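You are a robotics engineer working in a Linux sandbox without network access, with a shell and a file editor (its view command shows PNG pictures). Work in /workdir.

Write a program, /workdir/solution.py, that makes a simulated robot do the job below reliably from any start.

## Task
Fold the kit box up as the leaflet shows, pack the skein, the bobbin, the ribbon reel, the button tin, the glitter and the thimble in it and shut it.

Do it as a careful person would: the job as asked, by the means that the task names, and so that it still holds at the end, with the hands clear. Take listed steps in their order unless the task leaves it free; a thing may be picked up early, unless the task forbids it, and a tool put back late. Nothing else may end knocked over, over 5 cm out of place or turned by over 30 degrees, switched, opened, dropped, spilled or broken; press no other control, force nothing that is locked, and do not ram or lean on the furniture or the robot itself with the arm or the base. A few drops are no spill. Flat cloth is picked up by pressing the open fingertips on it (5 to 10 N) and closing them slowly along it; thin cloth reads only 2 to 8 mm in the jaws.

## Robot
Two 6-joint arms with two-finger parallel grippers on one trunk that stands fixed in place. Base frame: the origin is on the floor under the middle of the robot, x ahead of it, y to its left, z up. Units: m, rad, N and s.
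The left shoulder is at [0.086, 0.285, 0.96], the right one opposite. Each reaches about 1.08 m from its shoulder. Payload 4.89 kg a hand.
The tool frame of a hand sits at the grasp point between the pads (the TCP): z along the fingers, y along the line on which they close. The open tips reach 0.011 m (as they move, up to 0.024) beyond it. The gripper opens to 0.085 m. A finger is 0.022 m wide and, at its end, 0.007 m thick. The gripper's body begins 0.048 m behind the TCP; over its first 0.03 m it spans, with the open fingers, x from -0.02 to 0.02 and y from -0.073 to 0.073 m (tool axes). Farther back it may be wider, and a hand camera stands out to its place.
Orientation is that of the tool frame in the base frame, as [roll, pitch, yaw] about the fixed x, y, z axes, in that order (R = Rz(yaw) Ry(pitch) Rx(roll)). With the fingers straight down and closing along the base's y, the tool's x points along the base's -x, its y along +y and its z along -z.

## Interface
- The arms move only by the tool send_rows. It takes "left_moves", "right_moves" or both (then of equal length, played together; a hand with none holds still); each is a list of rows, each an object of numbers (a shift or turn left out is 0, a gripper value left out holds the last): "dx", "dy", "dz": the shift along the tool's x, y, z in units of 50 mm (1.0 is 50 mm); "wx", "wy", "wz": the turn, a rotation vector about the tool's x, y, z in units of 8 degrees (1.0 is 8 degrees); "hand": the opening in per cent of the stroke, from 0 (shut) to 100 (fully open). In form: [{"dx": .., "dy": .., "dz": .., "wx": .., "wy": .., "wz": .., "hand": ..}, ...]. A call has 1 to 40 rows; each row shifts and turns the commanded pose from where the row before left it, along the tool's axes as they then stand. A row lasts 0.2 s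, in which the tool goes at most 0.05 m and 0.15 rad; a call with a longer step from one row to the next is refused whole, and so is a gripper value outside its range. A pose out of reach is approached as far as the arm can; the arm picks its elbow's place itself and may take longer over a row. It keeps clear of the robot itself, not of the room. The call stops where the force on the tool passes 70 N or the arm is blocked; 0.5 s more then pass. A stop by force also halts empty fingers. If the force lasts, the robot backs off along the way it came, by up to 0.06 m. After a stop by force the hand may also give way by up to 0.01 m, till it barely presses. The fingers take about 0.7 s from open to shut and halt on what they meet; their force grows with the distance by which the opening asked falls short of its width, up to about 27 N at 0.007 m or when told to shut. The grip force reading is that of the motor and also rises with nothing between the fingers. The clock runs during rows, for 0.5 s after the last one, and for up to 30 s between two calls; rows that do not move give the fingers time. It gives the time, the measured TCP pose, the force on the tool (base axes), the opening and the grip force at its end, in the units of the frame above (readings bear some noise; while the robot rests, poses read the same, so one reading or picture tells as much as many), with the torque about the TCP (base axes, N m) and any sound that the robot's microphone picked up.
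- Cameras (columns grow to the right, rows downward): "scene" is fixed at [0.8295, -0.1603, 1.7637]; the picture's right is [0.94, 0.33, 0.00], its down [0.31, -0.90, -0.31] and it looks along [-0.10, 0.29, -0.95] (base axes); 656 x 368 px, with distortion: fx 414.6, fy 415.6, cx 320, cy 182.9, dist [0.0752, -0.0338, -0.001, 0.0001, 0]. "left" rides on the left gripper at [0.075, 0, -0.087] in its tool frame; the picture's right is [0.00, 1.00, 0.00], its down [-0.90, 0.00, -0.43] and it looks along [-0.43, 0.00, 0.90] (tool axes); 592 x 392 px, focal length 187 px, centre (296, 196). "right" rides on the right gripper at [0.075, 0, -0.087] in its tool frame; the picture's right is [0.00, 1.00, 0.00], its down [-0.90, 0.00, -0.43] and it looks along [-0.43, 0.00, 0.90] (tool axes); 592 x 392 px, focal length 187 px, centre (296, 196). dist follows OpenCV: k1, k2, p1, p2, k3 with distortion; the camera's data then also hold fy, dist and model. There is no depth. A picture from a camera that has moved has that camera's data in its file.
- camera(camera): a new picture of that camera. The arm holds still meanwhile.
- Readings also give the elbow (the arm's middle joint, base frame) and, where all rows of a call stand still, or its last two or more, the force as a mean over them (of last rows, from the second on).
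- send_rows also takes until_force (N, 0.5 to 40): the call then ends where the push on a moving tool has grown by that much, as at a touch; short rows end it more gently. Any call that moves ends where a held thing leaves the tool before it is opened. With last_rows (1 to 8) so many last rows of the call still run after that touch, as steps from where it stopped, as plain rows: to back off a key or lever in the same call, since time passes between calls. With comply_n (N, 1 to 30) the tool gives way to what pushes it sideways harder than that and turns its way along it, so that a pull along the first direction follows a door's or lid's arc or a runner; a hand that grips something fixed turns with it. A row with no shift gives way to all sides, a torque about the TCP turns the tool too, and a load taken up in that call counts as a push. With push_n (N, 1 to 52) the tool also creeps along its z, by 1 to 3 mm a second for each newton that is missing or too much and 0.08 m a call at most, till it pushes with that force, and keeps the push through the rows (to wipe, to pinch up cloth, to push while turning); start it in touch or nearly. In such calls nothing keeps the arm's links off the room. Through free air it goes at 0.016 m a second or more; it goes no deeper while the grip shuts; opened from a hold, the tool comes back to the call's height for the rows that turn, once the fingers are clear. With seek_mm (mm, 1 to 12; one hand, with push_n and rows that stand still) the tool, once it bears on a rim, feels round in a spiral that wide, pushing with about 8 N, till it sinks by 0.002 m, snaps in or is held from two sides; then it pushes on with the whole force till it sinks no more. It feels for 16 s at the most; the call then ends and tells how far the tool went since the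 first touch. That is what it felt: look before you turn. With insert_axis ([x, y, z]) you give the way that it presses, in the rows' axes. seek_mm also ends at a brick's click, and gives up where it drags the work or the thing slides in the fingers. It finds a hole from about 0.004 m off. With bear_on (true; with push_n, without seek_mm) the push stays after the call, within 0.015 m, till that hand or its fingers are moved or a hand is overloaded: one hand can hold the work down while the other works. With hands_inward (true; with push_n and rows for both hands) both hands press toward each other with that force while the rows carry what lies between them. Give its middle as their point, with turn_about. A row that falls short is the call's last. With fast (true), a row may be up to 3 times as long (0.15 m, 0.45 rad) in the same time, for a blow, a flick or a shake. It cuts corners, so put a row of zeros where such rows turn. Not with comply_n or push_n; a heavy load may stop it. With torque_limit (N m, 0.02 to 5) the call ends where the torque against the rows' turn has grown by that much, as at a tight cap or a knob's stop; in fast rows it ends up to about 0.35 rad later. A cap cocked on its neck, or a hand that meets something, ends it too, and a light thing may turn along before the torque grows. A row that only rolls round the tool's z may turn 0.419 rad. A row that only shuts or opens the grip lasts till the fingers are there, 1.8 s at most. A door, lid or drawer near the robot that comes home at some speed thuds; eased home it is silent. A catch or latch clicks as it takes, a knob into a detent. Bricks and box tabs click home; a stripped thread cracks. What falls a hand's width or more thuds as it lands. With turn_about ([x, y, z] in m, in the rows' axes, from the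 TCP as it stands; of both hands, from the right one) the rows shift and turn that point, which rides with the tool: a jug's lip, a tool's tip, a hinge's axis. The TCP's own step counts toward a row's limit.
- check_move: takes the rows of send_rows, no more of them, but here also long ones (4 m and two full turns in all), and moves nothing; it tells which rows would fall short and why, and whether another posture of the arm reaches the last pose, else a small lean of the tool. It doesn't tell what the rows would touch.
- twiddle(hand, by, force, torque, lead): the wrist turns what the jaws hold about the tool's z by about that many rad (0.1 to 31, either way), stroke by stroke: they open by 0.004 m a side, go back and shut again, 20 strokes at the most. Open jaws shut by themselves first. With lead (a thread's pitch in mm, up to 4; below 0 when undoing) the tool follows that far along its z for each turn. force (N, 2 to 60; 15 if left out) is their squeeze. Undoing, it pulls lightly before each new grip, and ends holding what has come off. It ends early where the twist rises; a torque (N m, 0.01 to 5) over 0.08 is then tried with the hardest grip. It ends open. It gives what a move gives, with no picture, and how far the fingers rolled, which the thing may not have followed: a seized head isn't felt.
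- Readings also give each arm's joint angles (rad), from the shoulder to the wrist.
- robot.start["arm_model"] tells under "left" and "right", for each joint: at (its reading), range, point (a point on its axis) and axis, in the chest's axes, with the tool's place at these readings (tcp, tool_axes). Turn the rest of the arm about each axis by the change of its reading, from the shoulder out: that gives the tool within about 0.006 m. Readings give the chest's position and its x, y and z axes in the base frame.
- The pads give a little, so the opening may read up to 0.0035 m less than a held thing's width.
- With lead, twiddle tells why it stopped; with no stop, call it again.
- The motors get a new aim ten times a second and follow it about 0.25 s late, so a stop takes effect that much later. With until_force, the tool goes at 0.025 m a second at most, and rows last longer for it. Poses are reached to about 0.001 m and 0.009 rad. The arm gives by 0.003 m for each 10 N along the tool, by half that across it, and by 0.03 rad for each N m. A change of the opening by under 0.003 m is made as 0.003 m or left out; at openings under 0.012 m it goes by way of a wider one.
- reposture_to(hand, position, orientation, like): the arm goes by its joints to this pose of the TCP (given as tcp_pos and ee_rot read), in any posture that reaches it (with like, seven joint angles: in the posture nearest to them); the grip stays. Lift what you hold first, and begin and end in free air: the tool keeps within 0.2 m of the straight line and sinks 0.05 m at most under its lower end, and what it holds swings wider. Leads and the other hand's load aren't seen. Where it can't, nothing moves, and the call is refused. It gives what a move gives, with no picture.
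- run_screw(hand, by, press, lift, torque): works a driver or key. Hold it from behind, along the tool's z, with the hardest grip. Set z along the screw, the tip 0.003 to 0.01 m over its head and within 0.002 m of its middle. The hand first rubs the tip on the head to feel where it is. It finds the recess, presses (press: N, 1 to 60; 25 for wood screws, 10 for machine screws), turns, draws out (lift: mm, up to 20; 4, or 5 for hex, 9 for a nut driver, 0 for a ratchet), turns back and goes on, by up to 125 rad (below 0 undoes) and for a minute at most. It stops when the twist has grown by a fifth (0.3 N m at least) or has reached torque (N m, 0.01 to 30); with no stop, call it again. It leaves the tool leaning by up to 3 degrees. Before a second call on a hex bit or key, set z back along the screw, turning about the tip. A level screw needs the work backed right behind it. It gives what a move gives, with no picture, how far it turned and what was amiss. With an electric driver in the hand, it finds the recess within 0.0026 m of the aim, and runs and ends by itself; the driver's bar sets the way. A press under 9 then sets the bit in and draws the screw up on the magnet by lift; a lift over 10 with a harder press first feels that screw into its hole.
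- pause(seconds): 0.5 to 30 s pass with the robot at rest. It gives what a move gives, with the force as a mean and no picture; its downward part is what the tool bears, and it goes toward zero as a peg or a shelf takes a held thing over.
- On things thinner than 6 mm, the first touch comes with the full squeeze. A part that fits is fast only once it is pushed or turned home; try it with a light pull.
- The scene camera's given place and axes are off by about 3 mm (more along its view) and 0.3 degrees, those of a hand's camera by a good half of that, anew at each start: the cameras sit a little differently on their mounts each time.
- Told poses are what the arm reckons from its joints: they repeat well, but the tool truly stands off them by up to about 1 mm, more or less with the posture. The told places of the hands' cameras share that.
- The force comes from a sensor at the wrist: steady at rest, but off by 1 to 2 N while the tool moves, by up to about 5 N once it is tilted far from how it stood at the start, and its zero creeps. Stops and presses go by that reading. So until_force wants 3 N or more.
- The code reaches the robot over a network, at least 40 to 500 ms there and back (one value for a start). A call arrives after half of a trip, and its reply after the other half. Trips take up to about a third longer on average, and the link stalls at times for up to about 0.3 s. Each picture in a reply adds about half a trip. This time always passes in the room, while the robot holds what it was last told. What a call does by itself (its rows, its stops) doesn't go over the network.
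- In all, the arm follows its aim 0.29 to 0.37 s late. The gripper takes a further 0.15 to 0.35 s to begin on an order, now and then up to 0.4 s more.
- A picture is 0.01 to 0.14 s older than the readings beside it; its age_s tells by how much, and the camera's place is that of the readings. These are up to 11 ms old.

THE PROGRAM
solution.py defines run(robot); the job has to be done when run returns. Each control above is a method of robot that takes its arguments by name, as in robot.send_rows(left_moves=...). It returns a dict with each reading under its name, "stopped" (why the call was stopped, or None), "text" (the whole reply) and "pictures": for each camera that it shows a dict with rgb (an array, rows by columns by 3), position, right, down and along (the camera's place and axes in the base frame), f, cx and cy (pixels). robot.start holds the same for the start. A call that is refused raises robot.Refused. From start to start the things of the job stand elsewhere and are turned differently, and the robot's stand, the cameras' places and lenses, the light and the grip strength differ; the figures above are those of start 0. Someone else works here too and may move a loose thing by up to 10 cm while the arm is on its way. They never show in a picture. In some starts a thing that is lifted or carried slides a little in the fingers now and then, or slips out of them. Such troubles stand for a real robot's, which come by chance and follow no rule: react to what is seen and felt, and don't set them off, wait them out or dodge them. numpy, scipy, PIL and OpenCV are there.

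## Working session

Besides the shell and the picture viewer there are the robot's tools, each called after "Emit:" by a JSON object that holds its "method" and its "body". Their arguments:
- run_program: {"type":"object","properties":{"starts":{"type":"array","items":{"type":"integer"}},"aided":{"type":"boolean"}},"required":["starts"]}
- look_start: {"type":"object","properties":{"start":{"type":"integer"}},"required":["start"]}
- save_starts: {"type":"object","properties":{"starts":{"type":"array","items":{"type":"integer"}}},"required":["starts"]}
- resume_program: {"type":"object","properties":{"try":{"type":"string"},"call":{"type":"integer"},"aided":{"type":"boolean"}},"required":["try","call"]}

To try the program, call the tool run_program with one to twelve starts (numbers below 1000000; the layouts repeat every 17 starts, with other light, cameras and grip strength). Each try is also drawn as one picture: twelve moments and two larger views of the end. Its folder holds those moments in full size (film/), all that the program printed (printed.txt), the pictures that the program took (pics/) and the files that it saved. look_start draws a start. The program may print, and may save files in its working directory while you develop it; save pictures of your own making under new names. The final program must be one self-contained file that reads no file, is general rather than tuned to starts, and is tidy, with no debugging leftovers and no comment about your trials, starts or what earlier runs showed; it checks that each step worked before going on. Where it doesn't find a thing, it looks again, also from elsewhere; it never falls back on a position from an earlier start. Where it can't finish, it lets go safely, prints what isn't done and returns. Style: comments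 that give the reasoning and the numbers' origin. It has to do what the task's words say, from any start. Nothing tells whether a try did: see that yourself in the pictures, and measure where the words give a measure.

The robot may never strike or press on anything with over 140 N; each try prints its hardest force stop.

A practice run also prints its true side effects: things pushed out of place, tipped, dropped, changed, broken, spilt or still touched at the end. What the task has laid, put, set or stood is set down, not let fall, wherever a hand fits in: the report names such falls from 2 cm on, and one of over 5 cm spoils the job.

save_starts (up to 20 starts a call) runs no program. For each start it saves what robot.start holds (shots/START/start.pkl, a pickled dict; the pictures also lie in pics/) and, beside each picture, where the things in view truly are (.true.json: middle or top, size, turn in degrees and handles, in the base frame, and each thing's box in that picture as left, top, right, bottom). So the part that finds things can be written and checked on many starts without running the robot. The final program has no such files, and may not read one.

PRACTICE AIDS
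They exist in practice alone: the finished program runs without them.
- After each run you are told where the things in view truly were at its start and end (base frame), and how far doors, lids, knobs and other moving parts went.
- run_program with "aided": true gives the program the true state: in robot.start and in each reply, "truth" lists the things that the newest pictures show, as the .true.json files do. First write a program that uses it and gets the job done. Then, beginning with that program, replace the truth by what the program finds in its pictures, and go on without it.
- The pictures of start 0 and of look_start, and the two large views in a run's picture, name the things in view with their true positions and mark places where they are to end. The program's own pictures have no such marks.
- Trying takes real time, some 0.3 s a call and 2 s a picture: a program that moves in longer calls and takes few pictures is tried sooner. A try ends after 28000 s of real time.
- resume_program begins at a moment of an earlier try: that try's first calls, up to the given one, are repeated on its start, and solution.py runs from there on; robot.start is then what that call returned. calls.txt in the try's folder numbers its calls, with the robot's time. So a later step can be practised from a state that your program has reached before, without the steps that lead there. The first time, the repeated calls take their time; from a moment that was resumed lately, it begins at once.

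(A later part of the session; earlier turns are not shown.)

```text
truly, at the end (base frame, m): kit box middle [0.522, 0.299, 0.741], turned 141.0 degrees; kit box inside top [0.521, 0.298, 0.743], turned 141.0 degrees; kit box wall top middle [0.574, 0.364, 0.792], turned to 92.1 degrees (shut 90.0, open 0.0); kit box lid middle [0.518, 0.294, 0.792], turned to 92.8 degrees (shut 90.0, open 0.0); kit box inner wall middle [0.572, 0.361, 0.767], turned to 87.1 degrees (shut 90.0, open 0.0); kit box front wall middle [0.577, 0.367, 0.767], turned to 89.4 degrees (shut 90.0, open 0.0); kit box right lid wing middle [0.452, 0.351, 0.772], turned to 90.6 degrees (shut 90.0, open 0.0); kit box right side middle [0.451, 0.357, 0.767], turned to 89.5 degrees (shut 90.0, open 0.0); kit box left lid wing middle [0.587, 0.241, 0.772], turned to 88.6 degrees (shut 90.0, open 0.0); kit box left side middle [0.593, 0.242, 0.767], turned to 90.0 degrees (shut 90.0, open 0.0); kit box back wall middle [0.467, 0.231, 0.767], turned to 87.7 degrees (shut 90.0, open 0.0); leaflet middle [0.613, 0.632, 0.873], turned -11.0 degrees
truly, parts that move: kit box back wall turns from 90 (shut) to 0 (open) degrees: -0 at the start, -0.1 to 90.5 on the way, 87.7 at the end; kit box lid turns from 90 (shut) to 0 (open) degrees: 0 at the start, -0.5 to 92.8 on the way, 92.8 at the end; kit box right back ear turns from 90 (shut) to 0 (open) degrees: 0 at the start, -76.7 to 160.1 on the way, 90.9 at the end; kit box right lid wing turns from 90 (shut) to 0 (open) degrees: 0 at the start, 0 to 158.2 on the way, 90.6 at the end; kit box left back ear turns from 90 (shut) to 0 (open) degrees: 0 at the start, -73 to 161.3 on the way, 91 at the end; kit box left lid wing turns from 90 (shut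) to 0 (open) degrees: 0 at the start, 0 to 152.9 on the way, 88.6 at the end; kit box right side turns from 90 (shut) to 0 (open) degrees: 0 at the start, 0 to 160.4 on the way, 89.5 at the end; kit box lid flap turns from 90 (shut) to 0 (open) degrees: 0 at the start, 0 to 124.2 on the way, 86.9 at the end
The box is folded, packed and shut.

start 49: the program ran to its end; ended at 804 s after 402 calls; force stops 0; side effects: none; picture: runs/071_start49/film.png
truly, at the start (base frame, m): kit box middle [0.655, 0.314, 0.741], turned 97.0 degrees; skein middle [0.968, 0.383, 0.756], turned -89.0 degrees; kit box inside top [0.653, 0.313, 0.743], turned 97.0 degrees; bobbin middle [0.866, 0.207, 0.753], turned 50.0 degrees; ribbon reel middle [0.9, 0.395, 0.749], turned -80.0 degrees; button tin middle [1.01, 0.157, 0.75], turned -26.0 degrees; glitter middle [0.871, 0.084, 0.752], turned 115.0 degrees; thimble middle [0.995, 0.098, 0.751], turned -123.0 degrees; kit box right back ear middle [0.531, 0.417, 0.741], turned to 0.0 degrees (shut 90.0, open 0.0); kit box right lid wing middle [0.422, 0.394, 0.741], turned to 0.0 degrees (shut 90.0, open 0.0); kit box back wall middle [0.544, 0.301, 0.741], turned to -0.0 degrees (shut 90.0, open 0.0); kit box right side middle [0.642, 0.43, 0.741], turned to 0.0 degrees (shut 90.0, open 0.0); kit box lid middle [0.437, 0.289, 0.741], turned to 0.0 degrees (shut 90.0, open 0.0); kit box left back ear middle [0.557, 0.185, 0.741], turned to 0.0 degrees (shut 90.0, open 0.0); kit box lid flap middle [0.335, 0.277, 0.741], turned to 0.0 degrees (shut 90.0, open 0.0); kit box left lid wing middle [0.446, 0.182, 0.741], turned to 0.0 degrees (shut 90.0, open 0.0)
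truly, at the end (base frame, m): kit box inside top [0.591, 0.152, 0.743], turned 88.0 degrees; kit box wall top middle [0.676, 0.148, 0.792], turned to 92.3 degrees (shut 90.0, open 0.0); kit box lid middle [0.586, 0.152, 0.791], turned to 93.4 degrees (shut 90.0, open 0.0); kit box inner wall middle [0.673, 0.148, 0.767], turned to 86.9 degrees (shut 90.0, open 0.0); kit box front wall middle [0.68, 0.148, 0.767], turned to 89.5 degrees (shut 90.0, open 0.0); kit box right lid wing middle [0.593, 0.238, 0.771], turned to 92.3 degrees (shut 90.0, open 0.0); kit box right side middle [0.597, 0.243, 0.767], turned to 90.0 degrees (shut 90.0, open 0.0); kit box left lid wing middle [0.585, 0.065, 0.771], turned to 89.2 degrees (shut 90.0, open 0.0); kit box left side middle [0.589, 0.06, 0.767], turned to 89.9 degrees (shut 90.0, open 0.0); kit box back wall middle [0.505, 0.155, 0.767], turned to 87.8 degrees (shut 90.0, open 0.0)
truly, parts that move: kit box right back ear turns from 90 (shut) to 0 (open) degrees: 0 at the start, -75 to 160.7 on the way, 91.3 at the end; kit box right lid wing turns from 90 (shut) to 0 (open) degrees: 0 at the start, 0 to 158.9 on the way, 92.3 at the end; kit box back wall turns from 90 (shut) to 0 (open) degrees: -0 at the start, -0.2 to 90.5 on the way, 87.8 at the end; kit box right side turns from 90 (shut) to 0 (open) degrees: 0 at the start, 0 to 159.9 on the way, 90 at the end; kit box lid turns from 90 (shut) to 0 (open) degrees: 0 at the start, -3.3 to 93.4 on the way, 93.4 at the end; kit box left back ear turns from 90 (shut) to 0 (open) degrees: 0 at the start, -70.2 to 160.4 on the way, 91.2 at the end; kit box lid flap turns from 90 (shut) to 0 (open) degrees: 0 at the start, 0 to 119.5 on the way, 86.4 at the end; kit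 box left lid wing turns from 90 (shut) to 0 (open) degrees: 0 at the start, -0.1 to 157.2 on the way, 89.2 at the end
The box is folded, packed and shut.

start 50: the program ran to its end; ended at 809 s after 410 calls; force stops 0; side effects: none; picture: runs/071_start50/film.png
truly, at the start (base frame, m): kit box middle [0.617, 0.22, 0.741], turned 117.0 degrees; skein middle [0.99, 0.381, 0.756], turned 103.0 degrees; kit box inside top [0.615, 0.219, 0.743], turned 117.0 degrees; bobbin middle [0.831, 0.401, 0.753], turned 69.0 degrees; ribbon reel middle [1.043, 0.114, 0.749], turned 134.0 degrees; button tin middle [0.893, 0.241, 0.75], turned -65.0 degrees; glitter middle [0.905, 0.427, 0.752], turned -152.0 degrees; thimble middle [0.836, 0.118, 0.751], turned -77.0 degrees; leaflet middle [0.645, 0.545, 0.873], turned -1.0 degrees; kit box left back ear middle [0.571, 0.065, 0.741], turned to 0.0 degrees (shut 90.0, open 0.0); kit box left lid wing middle [0.468, 0.023, 0.741], turned to 0.0 degrees (shut 90.0, open 0.0); kit box left side middle [0.671, 0.116, 0.741], turned to 0.0 degrees (shut 90.0, open 0.0); kit box back wall middle [0.517, 0.168, 0.741], turned to -0.0 degrees (shut 90.0, open 0.0); kit box lid middle [0.422, 0.119, 0.741], turned to -0.0 degrees (shut 90.0, open 0.0); kit box right front ear middle [0.662, 0.376, 0.741], turned to -0.0 degrees (shut 90.0, open 0.0); kit box right side middle [0.563, 0.324, 0.741], turned to 0.0 degrees (shut 90.0, open 0.0)
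truly, at the end (base frame, m): kit box inside top [0.629, 0.226, 0.743], turned 118.0 degrees; kit box wall top middle [0.705, 0.266, 0.792], turned to 93.3 degrees (shut 90.0, open 0.0); kit box lid middle [0.625, 0.223, 0.792], turned to 92.4 degrees (shut 90.0, open 0.0); kit box inner wall middle [0.701, 0.264, 0.767], turned to 85.9 degrees (shut 90.0, open 0.0); kit box front wall middle [0.707, 0.268, 0.767], turned to 89.5 degrees (shut 90.0, open 0.0); kit box right lid wing middle [0.586, 0.302, 0.773], turned to 89.6 degrees (shut 90.0, open 0.0); kit box right side middle [0.588, 0.307, 0.767], turned to 90.0 degrees (shut 90.0, open 0.0); kit box left lid wing middle [0.669, 0.149, 0.773], turned to 91.2 degrees (shut 90.0, open 0.0); kit box left side middle [0.674, 0.146, 0.767], turned to 89.9 degrees (shut 90.0, open 0.0); kit box back wall middle [0.554, 0.185, 0.767], turned to 87.6 degrees (shut 90.0, open 0.0); leaflet middle [0.645, 0.545, 0.873], turned -1.0 degrees
truly, parts that move: kit box left back ear turns from 90 (shut) to 0 (open) degrees: 0 at the start, -72.8 to 161.2 on the way, 90.8 at the end; kit box left lid wing turns from 90 (shut) to 0 (open) degrees: 0 at the start, 0 to 157.2 on the way, 91.2 at the end; kit box left side turns from 90 (shut) to 0 (open) degrees: 0 at the start, 0 to 159.2 on the way, 89.9 at the end; kit box back wall turns from 90 (shut) to 0 (open) degrees: -0 at the start, -0.1 to 90.5 on the way, 87.6 at the end; kit box lid turns from 90 (shut) to 0 (open) degrees: -0 at the start, -0.5 to 92.4 on the way, 92.4 at the end; kit box right front ear turns from 90 (shut) to 0 (open) degrees: -0 at the start, -74.3 to 159.2 on the way, 89.6 at the end; kit box right side turns from 90 (shut) to 0 (open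) degrees: 0 at the start, 0 to 159.6 on the way, 90 at the end; kit box right back ear turns from 90 (shut) to 0 (open) degrees: 0 at the start, -74.2 to 161.6 on the way, 90.8 at the end
The skein gave trouble: the left jaws hold nothing
The box is folded, packed and shut.
```

```bash
cd /workdir && cat src/l_pack.py
```

```text
# ---------------------------------------------------------------------------------------------
# Packing
# ---------------------------------------------------------------------------------------------

# The corners (u, v) of the part of the floor that ears, wings and flap keep clear of as the lid
# comes down.
PACKING = vec(-76, -78), vec(68, 78)
# A place (u, v) for each thing, the skein lying along v.  Packed in order, things and fingers
# then keep 10 from each other and from the walls.
SLOTS = {'skein': (-2, 32), 'bobbin': (46, 37), 'ribbon reel': (-6, -53), 'button tin': (45, -31),
         'glitter': (-48, -8), 'thimble': (-47, 42)}


# A thing in a hand, and the tool's pose in the thing's frame.
Load = collections.namedtuple('Load', 'side thing grasp')


def spare_room(thing, poses):
    """How far inside the packing area a thing lies, at each of these poses in the box's frame."""
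    outline = thing.outline(poses)[..., :2]
    return np.minimum(outline - PACKING[0], PACKING[1] - outline).min((1, 2))


def is_packed(job, thing, slack=4):
    """Whether a thing lies in the packing area, give or take what pictures can tell."""
    return spare_room(thing, (invert(job.box.frame) @ thing.frame)[None])[0] > -slack


def opening_for(thing, slope):
    """13 to spare a side; less where the jaws slope (a sine), or the lower one would be in the
    table before they are round the thing."""
    return thing.width + 26 - 22 * abs(slope)


def grasps(thing):
    """Costs, and tool poses in a thing's frame, for taking it by its sides.  The hand leans to
    reach far, best away from its camera; a round thing lets the jaws stay level then."""
    is_round = thing.tip != 90
    costs, poses = [], []
    for camera, lean, roll in itertools.product(
            range(0, 360, 15 if is_round else 180), (-25, -12, 0, 12, 22, 30, 37, 44),
            (0,) if is_round else (0, -10, 10, -20, 20, -27, 27, -33, 33, -38, 38)):
        axes = turn(heading(camera), roll) @ tool(camera, camera + 180, lean)
        # The pads' lowest corner stays 2.5 over the table, also while the jaws are still open.
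        wide = opening_for(thing, axes[2, 1])
        low = 2.5 + PAD_X * abs(axes[2, 0]) + (wide / 2 + 5) * abs(axes[2, 1])
        middle = UP * thing.height * (0.7 if is_round else 0.5)
        beyond = min((middle[2] - low) / -axes[2, 2], 11)
        if beyond > -5:
            poses.append(frame(middle + (beyond - reach(thing.width)) * axes[:, 2], axes))
            costs.append(abs(lean) / 20 + (roll / 14) ** 2)
    return np.array(costs), np.array(poses)


def places_in_box(job, thing):
    """Costs, and poses in the box's frame, of the free places nearest to a thing's slot."""
    offsets = np.arange(-10, 11) * np.abs(np.arange(-10, 11)) ** 0.5 * 3.5
    slot = vec(*SLOTS[thing.name], CARD)
    spots = grid(frame(slot), offsets, offsets).reshape(-1, 3)
    poses = np.array([level(spot, 90) for spot in spots[norm(spots - slot).argsort()]])
    free = job.room.clearance(thing.outline(job.box.frame @ poses) + 5 * UP) > 5
    poses = poses[free & (spare_room(thing, poses) >= 0)][:50]
    yaws = range(0, 360, 180 if thing.tip == 90 else 15)
    poses = np.concatenate([poses @ level(0 * UP, yaw) for yaw in yaws])
    return norm(poses[:, :3, 3] - slot) / 8, poses


def places_on_table(job, thing):
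    """The same for free places on the table near the box, where both arms reach well."""
    box, offsets = job.box, span(-360, 360, 30)
    spots = grid(box.frame, offsets, offsets).reshape(-1, 3)
    costs = norm(spots - box.origin) / 100 + norm(spots - thing.frame[:3, 3]) / 200
    free = ((job.room.clearance(spots[:, None] + 30 * UP) > 85) & (norm(spots - box.origin) > 150)
            & (carry(invert(job.room.table), spots)[:, :2].min(1) > 60)
            & (norm(spots - thing.frame[:3, 3]) > 60) & (spots[:, 0] < 870))
    order = np.flatnonzero(free)[costs[free].argsort()][:30]
    swings = (0, -30, 30, -60, 60)
    poses = [invert(box.frame) @ level(spots[i], azimuth(thing.frame[:3, 0]) + swing)
             for i in order for swing in swings]
    return (costs[order, None] + np.abs(swings) / 100).ravel(), np.reshape(poses, (-1, 4, 4))


def take(job, side, name, grasp):
    """Take a thing from where it stands."""
    hands, thing = job.hands, job.room.things[name]
    pose, wide = thing.frame @ grasp, opening_for(thing, grasp[2, 1])
    hands.travel({side: (shifted(pose, -75 * pose[:3, 2]), wide)})
    hands.go(side, shifted(pose, -42 * pose[:3, 2]), touch='things')
    job.load = Load(side, job.room.things.pop(name), grasp)
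    # Feeling its way, as the thing may have been moved since the last picture.
    if hands.go(side, pose, step=5, touch='things', until_force=6):
        raise Trouble('a finger met something on the way down')
    # Jaws told to shut press with up to 45 N, which would crack the reel.  They go in by their
    # least step, which adds 20 N at most, till they hold firmly; the soft skein takes several.
    for opening in np.arange(thing.width - 2.5, 0.3 * thing.width, -3.2):
        hands.grip(side, opening, 'things')
        if hands.holds(side, 10):
            break
    hands.expect_hold(side, 0, wide - 4)


def bring(job, goal):
    """Carry the held thing, level, to over its `goal` in the box's frame.  It goes only as high as
    it has to, so that it would not fall far."""
    hands, (side, thing, grasp) = job.hands, job.load
    start, end = hands.pose[side] @ invert(grasp), job.box.frame @ goal
    yaw, swing = azimuth(start[:3, 0]), wrap(azimuth(end[:3, 0]) - azimuth(start[:3, 0]))
    shift = end[:3, 3] - start[:3, 3]
    # Of the two ways to turn, the one that does not take the last joint past its stop.
    for swing in (swing, swing - math.copysign(360, swing)):
        count = math.ceil(max(norm(shift[:2]) / 15, abs(swing) / 7, 1))
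        poses = np.array([level(start[:3, 3] + share * shift, yaw + share * swing)
                          for share in np.linspace(0, 1, count + 1)])
        if Posture(side, poses @ grasp).smooth():
            break
    heights, above = np.full(len(poses), np.inf), np.full(len(poses), True)
    for height in range(112, 10, -6):
        poses[:, 2, 3] = job.room.top + height
        spheres = Posture(side, poses @ grasp).spheres(thing.width)
        free = np.minimum(job.room.clearance(thing.outline(poses)), job.room.gap(spheres)) > 13
        above &= free | (heights == np.inf)
        heights[above & free] = height
    if heights.max() == np.inf:
        raise NoWay('something is in the way')
    # Rising and sinking by 10 a step at most, it is up in good time.
    steps = np.arange(len(poses))
    slopes = 10 * (np.abs(steps - steps[:, None]) - 1).clip(0)
    poses[:, 2, 3] = job.room.top + (heights - slopes).max(1)
    hands.go(side, *poses @ grasp, step=20, touch='things')
    hands.expect_hold(side, 0, STROKE)


def put(job, goal):
    """Lower the held thing till it stands, which is early if it has slid in the fingers."""
    hands, (side, thing, grasp) = job.hands, job.load
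    thing = thing.moved(job.box.frame @ goal)
    pose = thing.frame @ grasp
    height = hands.pose[side][2, 3] - pose[2, 3]
    hands.go(side, shifted(pose, height * UP), touch='things')
    if height > 50:
        hands.go(side, shifted(pose, 45 * UP), step=15, touch='things')
    hands.go(side, shifted(pose, -1.5 * UP), step=5, touch='things', until_force=4)
    if hands.pose[side][2, 3] > pose[2, 3] + 20:
        hands.go(side, shifted(pose, height * UP), step=15)
        raise Trouble('it met something on the way down')
    hands.grip(side, max(hands.width(side), thing.width) + 8, 'things')
    job.load = None
    hands.go(side, shifted(pose, -35 * pose[:3, 2]), shifted(pose, 50 * UP - 35 * pose[:3, 2]),
             step=15, touch='things')
    job.room.things[thing.name] = thing


def deliver(job, side, goal):
    bring(job, goal)
    put(job, goal)


def fetch(job, side, name, grasp, goal):
    take(job, side, name, grasp)
    deliver(job, side, goal)


def best_goals(job, side, thing, grasp, places, count):
    """The few cheapest (cost, goal) among `places` for a thing that is held in this way."""
    costs, goals = places
    poses = job.box.frame @ goals @ grasp
    near = Posture(side, poses).spare > 1
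    if not near.any():
        return []
    rows = np.stack([poses[near] @ frame(-back * UP) for back in (0, 18, 35)], axis=1)
    costs = costs[near] + job.rate(side, rows, thing.width + 8, 'things')[0]
    return [(costs[i], goals[near][i]) for i in costs.argsort()[:count] if costs[i] < np.inf]


def plan_fetch(job, name, find_places):
    """The cheapest Way to bring a thing to one of the places that find_places gives, or None."""
    without = job.twin()
    thing = without.room.things.pop(name)
    (costs, poses), places, options = grasps(thing), find_places(without, thing), []
    rows = thing.frame @ np.stack([poses @ frame(-75 * UP), poses], axis=1)
    for side in OTHER:
        totals = costs + without.rate(side, rows, np.repeat(opening_for(thing, poses[:, 2, 1]), 2),
                                      'things')[0]
        options += [(totals[i], i, side) for i in totals.argsort()[:12] if totals[i] < np.inf]
    best = None
    for total, i, side in sorted(options) if len(places[0]) else ():
        if best and total + places[0].min() + 1 > best.cost:
            break
        variants = [(costs[i] + cost, (side, name, poses[i], goal))
                    for cost, goal in best_goals(without, side, thing, poses[i], places, 5)]
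        way = job.plan(fetch, variants, job.parking)
        best = way if way and (not best or way.cost < best.cost) else best
    return best


def plan_deliver(job, find_places):
    """The same for the thing that is held."""
    side, thing, grasp = job.load
    goals = best_goals(job, side, thing, grasp, find_places(job, thing), 30)
    return job.plan(deliver, [(cost, (side, goal)) for cost, goal in goals], job.parking)


def plan_pack(job, name):
    """Straight into the box; or, if the hand has to lean too far for that, first nearer to it."""
    if job.load:
        thing, plan = job.load.thing, functools.partial(plan_deliver, job)
    else:
        thing, plan = job.room.things[name], functools.partial(plan_fetch, job, name)
    direct = plan(places_in_box)
    if direct and (direct.cost < 6 or norm(thing.frame[:3, 3] - job.box.origin) < 280):
        return direct
    way = plan(places_on_table) or direct
    if way is None:
        raise NoWay('the arms have no way to do it')
    return way
```

```bash
cd /workdir && grep -v "  off \|  near " runs/071_start34/log.txt | sed -n '/===== pack the ribbon/,$p' | cut -c1-210 | awk '/Traceback/{t=1} {if(!t||t++<26)print}' | grep -v "pic \|locate" | tail -50; echo; echo ==== 43;  grep -v "  off \|  near " runs/071_start43/log.txt | sed -n '/===== fold the back wall/,$p' | grep -v "pic \|locate\|~~\|\^\^" | cut -c1-230 | tail -50
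```

```text
347 t736 L[181.3  88.5  18.1] F[0. 1. 0.] w41.6 g17  
348 t738 L[181.3  88.7   1.5] F[1. 1. 1.] w41.6 g17 STOP stopped in row 4 (left hand): the force on the tool changed by as much as w 
349 t739 L[181.3  88.7   1.5] F[0. 0. 0.] w50.7  
350 t742 L[177.3  95.   88. ] F[ 1.  1. -1.] w50.7  
    begin 0.1 look_from ['left', ''] least 85 
351 t743 L[144.5 124.9 160.3] F[ 0.  1. -1.] w85.0  
    TRUE button tin [768. 183. 750.] inbox [179.   91.5  10.3] yaw -90.0 tilt 0
    begin 0.0 look_from ['left', ''] least 85 
353 t746 L[141.7 128.3 140.1] F[-0. -1.  2.] w85.0  
    begin 0.4 look_from ['left', ''] least 85 
355 t752 L[229.4  91.4 159.5] F[-0.  0. -1.] w85.0  
    begin 0.1 look_from ['left', ''] least 85 
357 t757 L[213.7 126.1 159.3] F[ 1. -0.  0.] w85.0  
    begin 0.4 look_from ['left', ''] least 85 
359 t765 L[207.9 -34.9 149.4] F[-1.  1. -0.] w85.0  
    begin 0.3 look_from ['left', ''] least 85 
361 t771 L[236.9 200.2 149.5] F[ 0. -1.  0.] w85.0  
    found button tin [769.  182.5] tip 0 yaw -0 inbox [180.  91.]  err 1
    begin 8.8 fetch ['right', 'button tin', '', ''] least 10 
363 t784 R[166.4  90.8  76.2] F[-0. -0.  0.] w68.1  
    begin 8.8 fetch ['right', 'button tin', '', ''] least 10 
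365 t786 R[173.5  90.9  43.7] F[-0. -0.  0.] w68.1  
366 t789 R[182.2  91.5   2.3] F[-1.  0.  0.] w68.1  
367 t791 R[182.1  91.5   2.5] F[-0.  0.  1.] w42.1 g18  
    begin 4.3 look_from ['left', ''] least 33 
Traceback (most recent call last):
  File "solution.py", line 2800, in wrapped
    try: step(job,*a)
         ~~~~^^^^^^^^
  File "solution.py", line 2594, in pack
    look(job)
    ~~~~^^^^^
  File "solution.py", line 1642, in look
    pictures += job.view(target, 260 + 30 * attempt, cameras=cameras)
                ~~~~~~~~^^^^^^^^^^^^^^^^^^^^^^^^^^^^^^^^^^^^^^^^^^^^^
  File "solution.py", line 1570, in view
    self.begin(way)
    ~~~~~~~~~~^^^^^
  File "solution.py", line 2776, in begin
    _begin(self,way)
    ~~~~~~^^^^^^^^^^
  File "solution.py", line 1551, in begin
    self.hands.travel(goals)
    ~~~~~~~~~~~~~~~~~^^^^^^^
  File "solution.py", line 732, in travel
    self.travel(homes)
    ~~~~~~~~~~~^^^^^^^
  File "solution.py", line 732, in travel
    self.travel(homes)
    ~~~~~~~~~~~^^^^^^^

==== 43
272 t567 L[278.3 164.8   4. ] F[ 0.  0. -0.] w30.8 g4 STOP stopped in row 1 (left hand): the held thing left the tool; the commanded p ['stopped in row 1 (left hand): the held thing left the tool; the commanded pose is now the mea
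PRINT The skein gave trouble: stopped in row 1 (left hand): the held thing left the tool
273 t569   
274 t570 L[278.3 164.4  74.6] F[-0.  0. -0.] w26.8 STOP stopped in row 5 (left hand): the held thing left the tool; the commanded p ['stopped in row 5 (left hand): the held thing left the tool; the commanded pose is now the measur
Traceback (most recent call last):
  File "solution.py", line 2592, in pack
    take(job, *prepare(job, lambda: plan_pack(job, name), name).arguments[:3])
  File "solution.py", line 2288, in take
    hands.grip(side, opening, 'things')
  File "solution.py", line 508, in grip
    self.go(side, (self.pose[side], opening), touch=touch, **how)
  File "solution.py", line 502, in go
    return self.move({side: track}, **how)
  File "solution.py", line 684, in move
    return self.move({side: list(zip(*steps[side]))[row:] for side in steps}, step,
  File "solution.py", line 684, in move
    return self.move({side: list(zip(*steps[side]))[row:] for side in steps}, step,
  File "solution.py", line 684, in move
    return self.move({side: list(zip(*steps[side]))[row:] for side in steps}, step,
  File "solution.py", line 680, in move
    raise Trouble(stopped.split(';')[0])
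<run_path>.Trouble: stopped in row 1 (left hand): the held thing left the tool

During handling of the above exception, another exception occurred:

Traceback (most recent call last):
  File "solution.py", line 2800, in wrapped
    try: step(job,*a)
  File "solution.py", line 2605, in pack
    recover(job)
  File "solution.py", line 2582, in recover
    hands.nudge(side, max(job.room.top + 75 - carry(hands.pose[side], TIP)[2], 1) * UP, step=15)
  File "solution.py", line 505, in nudge
    return self.go(side, shifted(self.pose[side], shift), **how)
  File "solution.py", line 502, in go
    return self.move({side: track}, **how)
  File "solution.py", line 680, in move
    raise Trouble(stopped.split(';')[0])
<run_path>.Trouble: stopped in row 5 (left hand): the held thing left the tool

PRINT Stopped: stopped in row 5 (left hand): the held thing left the tool.
PRINT Not done: pack the skein, pack the bobbin, pack the ribbon reel, pack the button tin, pack the glitter, pack the thimble, count the contents, shut the lid.
    begin 2.8 deliver ['left', ''] least 46 
275 t574 L[180.   90.6  19.8] F[ 0.  1. -0.] w26.8  
PRINT Could not set it down: the left jaws hold nothing
276 t577 L[179.8  90.5 199.6] F[ 0.  1. -0.] w26.8  
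```

```bash
cd /workdir && for s in 43 35 50 39; do echo == $s; grep -v "  off \|  near " runs/071_start$s/log.txt | sed -n '/===== fold the back wall/,/===== pack the skein/p' | grep "^[0-9]* t\|PRINT\|TRUE skein\|begin.*fetch" | sed 's/STOP stopped in/STOP/; s/; the commanded.*//' | cut -c1-130 | sed -n '1,40p' | awk '/F\[/ && /w(5[0-9]|[1-4][0-9])\./ || /PRINT|TRUE|begin/'; done; grep -h "skein" -A12 runs/071_start43/calls.txt | head -5;  sed -n '318,332p' runs/071_start43/calls.txt | cut -c1-150
```

```text
== 43
    begin 1.9 fetch ['left', 'skein', '', ''] least 41 
258 t546 R[-159.9 -332.1  313.6] F[ 2. -1.  2.] w41.9  
260 t548 R[-158.4 -332.3  316.6] F[ 1. -1.  2.] w41.9  
    begin 1.9 fetch ['left', 'skein', '', ''] least 41 
265 t556 L[279.2 164.2   3.2] F[ 0.  0. -0.] w32.0 g2  
266 t557 L[279.2 164.2   3.4] F[ 1.  0. -1.] w30.4 g3  
267 t560 L[278.9 164.1   2.6] F[ 1.  0. -1.] w28.8 g10 STOP row 1 (left hand): the held thing left the tool
268 t561 L[278.6 165.    3.8] F[ 1.  0. -1.] w30.8 g2 STOP row 1 (left hand): the held thing left the tool
269 t562 L[278.5 165.    4. ] F[ 1.  0. -1.] w31.1 g1 STOP row 1 (left hand): the held thing left the tool
270 t564 L[278.4 164.9   4.3] F[ 1. -0. -0.] w30.4 g10 STOP row 1 (left hand): the held thing left the tool
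271 t566 L[278.4 164.9   3.9] F[ 1.  0. -1.] w28.8 g9 STOP row 1 (left hand): the held thing left the tool
272 t567 L[278.3 164.8   4. ] F[ 0.  0. -0.] w30.8 g4 STOP row 1 (left hand): the held thing left the tool
PRINT The skein gave trouble: stopped in row 1 (left hand): the held thing left the tool
274 t570 L[278.3 164.4  74.6] F[-0.  0. -0.] w26.8 STOP row 5 (left hand): the held thing left the tool
PRINT Stopped: stopped in row 5 (left hand): the held thing left the tool.
PRINT Not done: pack the skein, pack the bobbin, pack the ribbon reel, pack the button tin, pack the glitter, pack the thimble, co
275 t574 L[180.   90.6  19.8] F[ 0.  1. -0.] w26.8  
PRINT Could not set it down: the left jaws hold nothing
276 t577 L[179.8  90.5 199.6] F[ 0.  1. -0.] w26.8  
== 35
    begin 1.5 fetch ['left', 'skein', '', ''] least 54 
258 t572 L[371.7 215.   79.3] F[ 1. -2.  0.] w56.7  
    begin 1.5 fetch ['left', 'skein', '', ''] least 54 
262 t578 L[371.8 214.8  79. ] F[ 0. -1.  1.] w56.7  
263 t579 L[373.1 214.3  79.6] F[ 0.  0. -0.] w56.7  
264 t580 L[377.2 210.9  46.7] F[-0. -0.  0.] w56.7  
265 t583 L[383.  206.3   5.2] F[-0. -1.  0.] w56.7  
266 t585 L[383.  206.4   5.7] F[-0. -1.  1.] w31.5 g2  
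267 t586 L[383.1 206.2   6.1] F[-1. -1.  2.] w30.0 g3  
268 t589 L[383.1 206.2   5.8] F[-0. -1.  1.] w31.5 g14 STOP row 1 (left hand): the held thing left the tool
269 t590 L[382.9 206.6   7.4] F[-0. -1.  1.] w27.3 g9 STOP row 1 (left hand): the held thing left the tool
270 t592 L[382.8 206.6   7.3] F[ 0. -0.  0.] w36.0 STOP row 1 (left hand): the held thing left the tool
PRINT The skein gave trouble: stopped in row 1 (left hand): the held thing left the tool
272 t595 L[382.6 206.4  74.8] F[-0. -0. -0.] w28.5 g4  
    TRUE skein [978. 419. 823.] inbox [381.5 206.2  83.5] yaw -134.0 tilt 1
275 t604 L[-3.3 31.6 66.2] F[-0.  1. -1.] w28.5 g5  
    TRUE skein [588. 259. 813.] inbox [-2.1 32.2 73.5] yaw 88.0 tilt 1
277 t606 L[-3.  31.9 65.3] F[-0.  1. -1.] w28.5 g5  
278 t607 L[-4.  31.3 55.6] F[-1.  1. -0.] w28.5 g4  
279 t610 L[-3.2 31.7 10.9] F[-1.  0.  0.] w28.5 g5 STOP row 10 (left hand): the force on the tool changed by as much as  
280 t612 L[-3.2 31.7 10.9] F[-1.  0. -0.] w42.9  
281 t614 L[ 2.  31.8 94.8] F[-1.  0. -1.] w42.9  
    TRUE skein [587. 259. 759.] inbox [-2.7 32.4 19.5] yaw 88.0 tilt 0
== 50
    begin 3.7 fetch ['left', 'skein', '', ''] least 51 
246 t511 L[380.4 -36.3  78.6] F[ 1. -1.  1.] w56.7  
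248 t513 L[380.2 -36.2  82.8] F[-0. -1.  0.] w56.7  
    begin 3.7 fetch ['left', 'skein', '', ''] least 51 
251 t518 L[379.5 -36.   82.1] F[1. 0. 0.] w56.7  
252 t519 L[387.1 -31.4  50.5] F[-1.  0.  0.] w56.7  
253 t522 L[395.9 -25.1  10. ] F[-1.  0.  0.] w56.7  
254 t524 L[395.9 -25.1  10. ] F[-1.  0.  0.] w32.9  
255 t525 L[395.9 -25.1  10. ] F[-1. -0.  0.] w28.7  
256 t527 L[395.9 -25.1  10. ] F[-1.  0.  0.] w25.9  
257 t528 L[395.8 -25.1   9.9] F[-1.  0.  0.] w22.7  
258 t530 L[395.9 -25.1  10. ] F[-1.  0.  0.] w19.9  
259 t532 L[395.9 -25.1  10. ] F[-1.  0.  0.] w16.8  
260 t533 L[395.8 -25.1   9.9] F[-1.  0.  0.] w12.9  
PRINT The skein gave trouble: the left jaws hold nothing
262 t537 L[396.1 -25.2  75. ] F[-0. -0.  0.] w12.9  
    TRUE skein [906. 358. 756.] inbox [309.   -7.9  16. ] yaw 105.0 tilt 0
    begin 0.6 fetch ['left', 'skein', '', ''] least 31 
    begin 0.6 fetch ['left', 'skein', '', ''] least 31 
272 t551 L[309.3  -8.3   4.2] F[ 0. -0.  0.] w32.9 g1  
273 t553 L[309.9  -8.3   4.5] F[-0. -0.  0.] w30.4 g2 STOP row 1 (left hand): the held thing left the tool
274 t554 L[308.9  -8.5   4.5] F[-0.  0. -0.] w30.4 g2  
275 t556 L[308.8  -8.4   3.7] F[-0.  0.  0.] w25.9 g6  
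276 t558 L[308.8  -8.5   4.1] F[-1.  0.  0.] w24.8 g8  
277 t560 L[308.8  -8.5   4.2] F[-1. -0.  0.] w22.7 g11  
280 t566 L[-2.3 32.4 44. ] F[-1. -0. -0.] w22.7 g12  
    TRUE skein [610. 256. 796.] inbox [-2.6 32.2 56. ] yaw 116.0 tilt 0
282 t567 L[-2.9 32.2 44. ] F[ 0. -0.  0.] w22.7 g11  
283 t570 L[-2.8 32.3  6.9] F[-0.  0.  0.] w22.7 g11 STOP row 8 (left hand): the force on the tool changed by as much as w 
284 t572 L[-2.8 32.3  6.9] F[-0.  0. -0.] w43.0  
285 t574 L[-1.9 32.7 92.2] F[-0.  0. -0.] w43.0  
== 39
    begin 2.6 fetch ['right', 'skein', '', ''] least 43 
    begin 2.6 fetch ['right', 'skein', '', ''] least 43 
281 t613 R[389.7 -15.4   3.8] F[-0.  0.  1.] w32.8  
282 t615 R[389.7 -15.4   3.8] F[-1. -0.  1.] w28.7  
283 t616 R[389.7 -15.4   3.9] F[-0.  0.  2.] w26.0  
284 t618 R[389.7 -15.4   3.8] F[-0. -0.  1.] w22.8  
285 t620 R[389.7 -15.4   3.8] F[-1.  0.  1.] w20.1  
286 t622 R[389.7 -15.4   3.9] F[-0.  0.  1.] w17.2  
287 t623 R[389.7 -15.4   3.9] F[-0.  0.  1.] w13.3  
PRINT The skein gave trouble: the right jaws hold nothing
289 t627 R[389.7 -15.   75.3] F[-1. -1. -1.] w13.3  
    TRUE skein [ 955. -339.  756.] inbox [421.7 -69.   15.8] yaw -166.0 tilt 0
    begin 1.0 fetch ['right', 'skein', '', ''] least 54 
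    begin 1.0 fetch ['right', 'skein', '', ''] least 54 
299 t648 R[423.6 -70.1   4.8] F[ 0. -1.  1.] w32.8 g1  
300 t650 R[423.6 -70.1   4.9] F[ 0. -0.  0.] w29.6 g2  
301 t651 R[423.5 -70.    5. ] F[ 0. -0.  3.] w27.2 g5  
302 t652 R[423.6 -70.    5. ] F[ 0. -1.  3.] w24.8 g8  
303 t654 R[423.6 -70.    5.1] F[ 1. -1.  3.] w23.1 g11  
306 t663 R[-2.5 31.5 44. ] F[ 0. -1.  0.] w23.1 g11  
    TRUE skein [631. -47. 795.] inbox [-3.2 31.3 54.8] yaw -119.0 tilt 0
308 t664 R[-2.7 31.8 44.1] F[ 1. -1.  0.] w23.1 g11  
309 t667 R[-2.5 31.9  7.8] F[ 0. -1.  2.] w23.1 g11 STOP row 8 (right hand): the force on the tool changed by as much as  
310 t668 R[-2.5 31.9  7.8] F[ 0. -1.  1.] w43.2  
311 t671 R[-2.7 31.7 92. ] F[ 1. -1. -0.] w43.2  
```

```bash
cd /workdir && wc -l src/*.py && cat src/a_head.py src/b_box.py
```

```text
   145 src/a_head.py
   105 src/b_box.py
   116 src/c_arm.py
   399 src/d_hands.py
   368 src/e_see.py
    79 src/f_room.py
   183 src/g_things.py
   178 src/h_plan.py
   149 src/i_look.py
   289 src/j_fold.py
   181 src/k_steps.py
   217 src/l_pack.py
    73 src/l_shut.py
   211 src/m_job.py
  2693 total
"""Fold a flat card kit box, pack six craft things in it and shut it.

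The job, in the leaflet's order: sides, ears, front wall rolled over into its slots, lid wings
and tuck flap, back wall, the six things, lid.  One hand pins the card while the other bends it.

Every step is written once, as a script of tool poses.  The script is first rehearsed on a model
of the arms and the room, for each way of sharing it between the hands; the best way is played,
and a picture then tells whether the step took.

Lengths are in mm, angles in degrees and forces in N.  Poses are 4 x 4 matrices in the robot's
base frame.  The box has its own frame: the origin is on the table under the middle of its floor,
u runs to the front wall, v to the left of u and z up.
"""
import collections
import copy
import functools
import itertools
import math
import re

import cv2
import numpy as np
from numpy.lib.stride_tricks import sliding_window_view
from scipy.spatial.transform import Rotation

LEFT, RIGHT = 'left', 'right'
OTHER = {LEFT: RIGHT, RIGHT: LEFT}


class Trouble(Exception):
    """A step did not go as it should; the text says how."""


class NoWay(Trouble):
    """The arms cannot make a move, or not without hitting something."""


# ---------------------------------------------------------------------------------------------
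# Geometry
# ---------------------------------------------------------------------------------------------

def vec(*values):
    return np.array(values, float)


UP = vec(0, 0, 1)


def sin(degrees):
    return math.sin(math.radians(degrees))


def cos(degrees):
    return math.cos(math.radians(degrees))


def wrap(degrees):
    return (degrees + 180) % 360 - 180


def heading(degrees):
    return vec(cos(degrees), sin(degrees), 0)


def azimuth(direction):
    return math.degrees(math.atan2(direction[1], direction[0]))


def norm(vectors):
    return np.linalg.norm(vectors, axis=-1)


def dot(a, b):
    return (a * b).sum(-1)


def turn(axis, degrees):
    """Rotation about a unit axis (Rodrigues' formula)."""
    x, y, z = axis
    k = np.array([[0, -z, y], [z, 0, -x], [-y, x, 0]])
    return np.eye(3) + sin(degrees) * k + (1 - cos(degrees)) * k @ k


def frame(origin, axes=np.eye(3)):
    pose = np.eye(4)
    pose[:3, :3], pose[:3, 3] = axes, origin
    return pose


def level(origin, yaw):
    return frame(origin, turn(UP, yaw))


def invert(pose):
    return frame(-pose[:3, 3] @ pose[:3, :3], pose[:3, :3].T)


def carry(pose, points):
    """Points given in a pose's own frame, as seen from outside it."""
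    return np.asarray(points, float) @ pose[:3, :3].T + pose[:3, 3]


def shifted(pose, shift):
    return frame(pose[:3, 3] + shift, pose[:3, :3])


def apart(a, b):
    """Distance and angle between two poses."""
    cosine = (np.trace(a[:3, :3].T @ b[:3, :3]) - 1) / 2
    return norm(a[:3, 3] - b[:3, 3]), math.degrees(math.acos(np.clip(cosine, -1, 1)))


def between(a, b, count):
    """`count` poses in even steps from a (left out) to b."""
    share = np.arange(1, count + 1)[:, None] / count
    twist = Rotation.from_matrix(a[:3, :3].T @ b[:3, :3]).as_rotvec()
    poses = np.tile(np.eye(4), (count, 1, 1))
    poses[:, :3, :3] = a[:3, :3] @ Rotation.from_rotvec(share * twist).as_matrix()
    poses[:, :3, 3] = a[:3, 3] + share * (b[:3, 3] - a[:3, 3])
    return poses


def span(first, last, step):
    """Even steps of at most `step` from first to last, both included."""
    return np.linspace(first, last, max(1, math.ceil(abs(last - first) / step)) + 1)


def tool(camera, lean_to=0, lean=0):
    """Tool axes: fingers down, the camera toward one azimuth, the wrist leaning toward another."""
    x = heading(camera)
    return turn(heading(lean_to + 90), lean) @ np.column_stack([x, np.cross(-UP, x), -UP])


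class Solid:
    """A block with half sizes `half`, grown sideways by `radius` (so also a standing cylinder)."""

    def __init__(self, pose, half, radius=0):
        self.inverse, self.half, self.radius = invert(pose), vec(*half), radius

    def distance(self, points):
        out = np.maximum(np.abs(carry(self.inverse, points)) - self.half, 0)
        side = np.maximum(np.hypot(out[..., 0], out[..., 1]) - self.radius, 0)
        return np.hypot(side, out[..., 2])


# ---------------------------------------------------------------------------------------------
# The box
# ---------------------------------------------------------------------------------------------

# The blank's sizes, measured on pictures of it lying flat.
CARD = 3.0                  # thickness; the creases hinge at half of it
HALF_U, HALF_V = 86.5, 91.5  # the floor, from its middle to the creases
WALL = 51.5                 # front and back wall, crease to crease
SIDE = 50.7                 # side wall, crease to free edge
INNER = 47.5                # inner front wall, crease to free edge
LID = 163.0                 # lid, crease to crease
FLAP = 42.5                 # tuck flap and lid wings, crease to free edge


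def both_halves(half):
    return half + [(u, -v) for u, v in reversed(half)]


def blank_panels():
    """For each panel: its parent, a point of its crease, the way away from it, its outline."""
    panels = {'floor': (None, (0, 0), (0, 0), both_halves([(-86.5, 91.5), (86.5, 91.5)]))}
    for s, hand in ((-1, RIGHT), (1, LEFT)):
        side = [(-83, 91.5), (83, 91.5), (83, 142.2), (-83, 142.2)]
        panels[f'{hand} side'] = ('floor', (0, s * 91.5), (0, s), [(u, s * v) for u, v in side])
        ear = [(83, 94), (142, 94), (142, 130), (123, 140), (83, 140)]
        for e, end in ((1, 'front'), (-1, 'back')):
            panels[f'{hand} {end} ear'] = (f'{hand} side', (e * 83, s * 117), (e, 0),
                                           [(e * u, s * v) for u, v in ear])
    inner = [(144.5, 88), (192, 85), (192, 66), (195, 66), (195, 34), (192, 34)]
    panels.update({
        'front wall': ('floor', (86.5, 0), (1, 0), both_halves([(86.5, 91), (138, 91)])),
        'wall top': ('front wall', (138, 0), (1, 0), both_halves([(138, 88), (144.5, 88)])),
        'inner wall': ('wall top', (144.5, 0), (1, 0), both_halves(inner)),
        'back wall': ('floor', (-86.5, 0), (-1, 0), both_halves([(-138, 91), (-86.5, 91)])),
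        'lid': ('back wall', (-138, 0), (-1, 0), both_halves([(-301, 87), (-138, 87)])),
        'flap': ('lid', (-301, 0), (-1, 0), both_halves([(-343.5, 70), (-301, 82)])),
    })
    wing = [(-293, 87), (-145, 87), (-150, 101), (-160, 114), (-174, 124), (-190, 129.5),
            (-277, 129.5)]
    for s, hand in ((-1, RIGHT), (1, LEFT)):
        panels[f'{hand} wing'] = ('lid', (-235, s * 87), (0, s), [(u, s * v) for u, v in wing])
    return {name: (parent, vec(*crease, CARD / 2), vec(*out, 0), np.array(outline, float))
            for name, (parent, crease, out, outline) in panels.items()}


PANELS = blank_panels()
# What stands square and fast once the inner wall's tabs are in their slots.
LOCKED = ('right side', 'left side', 'right front ear', 'left front ear', 'front wall', 'wall top',
          'inner wall')


class Box:
    """Where the box is and how far each crease is bent (0 flat, 90 square)."""

    def __init__(self, origin, yaw):
        self.origin, self.yaw = vec(*origin), yaw
        self.angle = dict.fromkeys(PANELS, 0.0)

    def bent(self, angles):
        box = Box(self.origin, self.yaw)
        box.angle = {**self.angle, **angles}
        return box

    def moved(self, pose):
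        return Box(pose[:3, 3], azimuth(pose[:3, 0])).bent(self.angle)

    @property
    def frame(self):
        return level(self.origin, self.yaw)

    def panel_frames(self):
        """For each panel, the pose that takes its place in the flat blank to where it is now."""
        frames = {}
        for name, (parent, crease, out, _) in PANELS.items():
            axes = turn((out[1], -out[0], 0), self.angle[name])
            fold = frame(crease - axes @ crease, axes)
            frames[name] = frames[parent] @ fold if parent else self.frame
        return frames

    def corners(self):
        return {name: carry(pose, np.insert(PANELS[name][3], 2, CARD / 2, axis=1))
                for name, pose in self.panel_frames().items()}

    def solids(self):
        """The panels that stand up from the table, as obstacles."""
        solids = []
        for name, pose in self.panel_frames().items():
            if pose[2, 2] < cos(4) or pose[2, 3] > self.origin[2] + CARD:
                low, high = PANELS[name][3].min(0), PANELS[name][3].max(0)
                middle = frame(vec(*(low + high) / 2, CARD / 2))
                solids.append(Solid(pose @ middle, (*(high - low) / 2, CARD / 2)))
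        return solids

    def pose(self, point, axes, spot=None):
        """The tool pose that puts a spot of the hand (the shut tips) at a point of this frame."""
        return self.frame @ frame(point - axes @ (TIP if spot is None else spot), axes)


def swung(crease, out, radius, angle, above=0, up=UP):
    """The point of a panel bent by `angle` that lies `radius` from its crease and `above` its
    middle plane (positive on the inner face)."""
    along, normal = out * cos(angle) + up * sin(angle), up * cos(angle) - out * sin(angle)
    return crease + radius * along + above * normal
```

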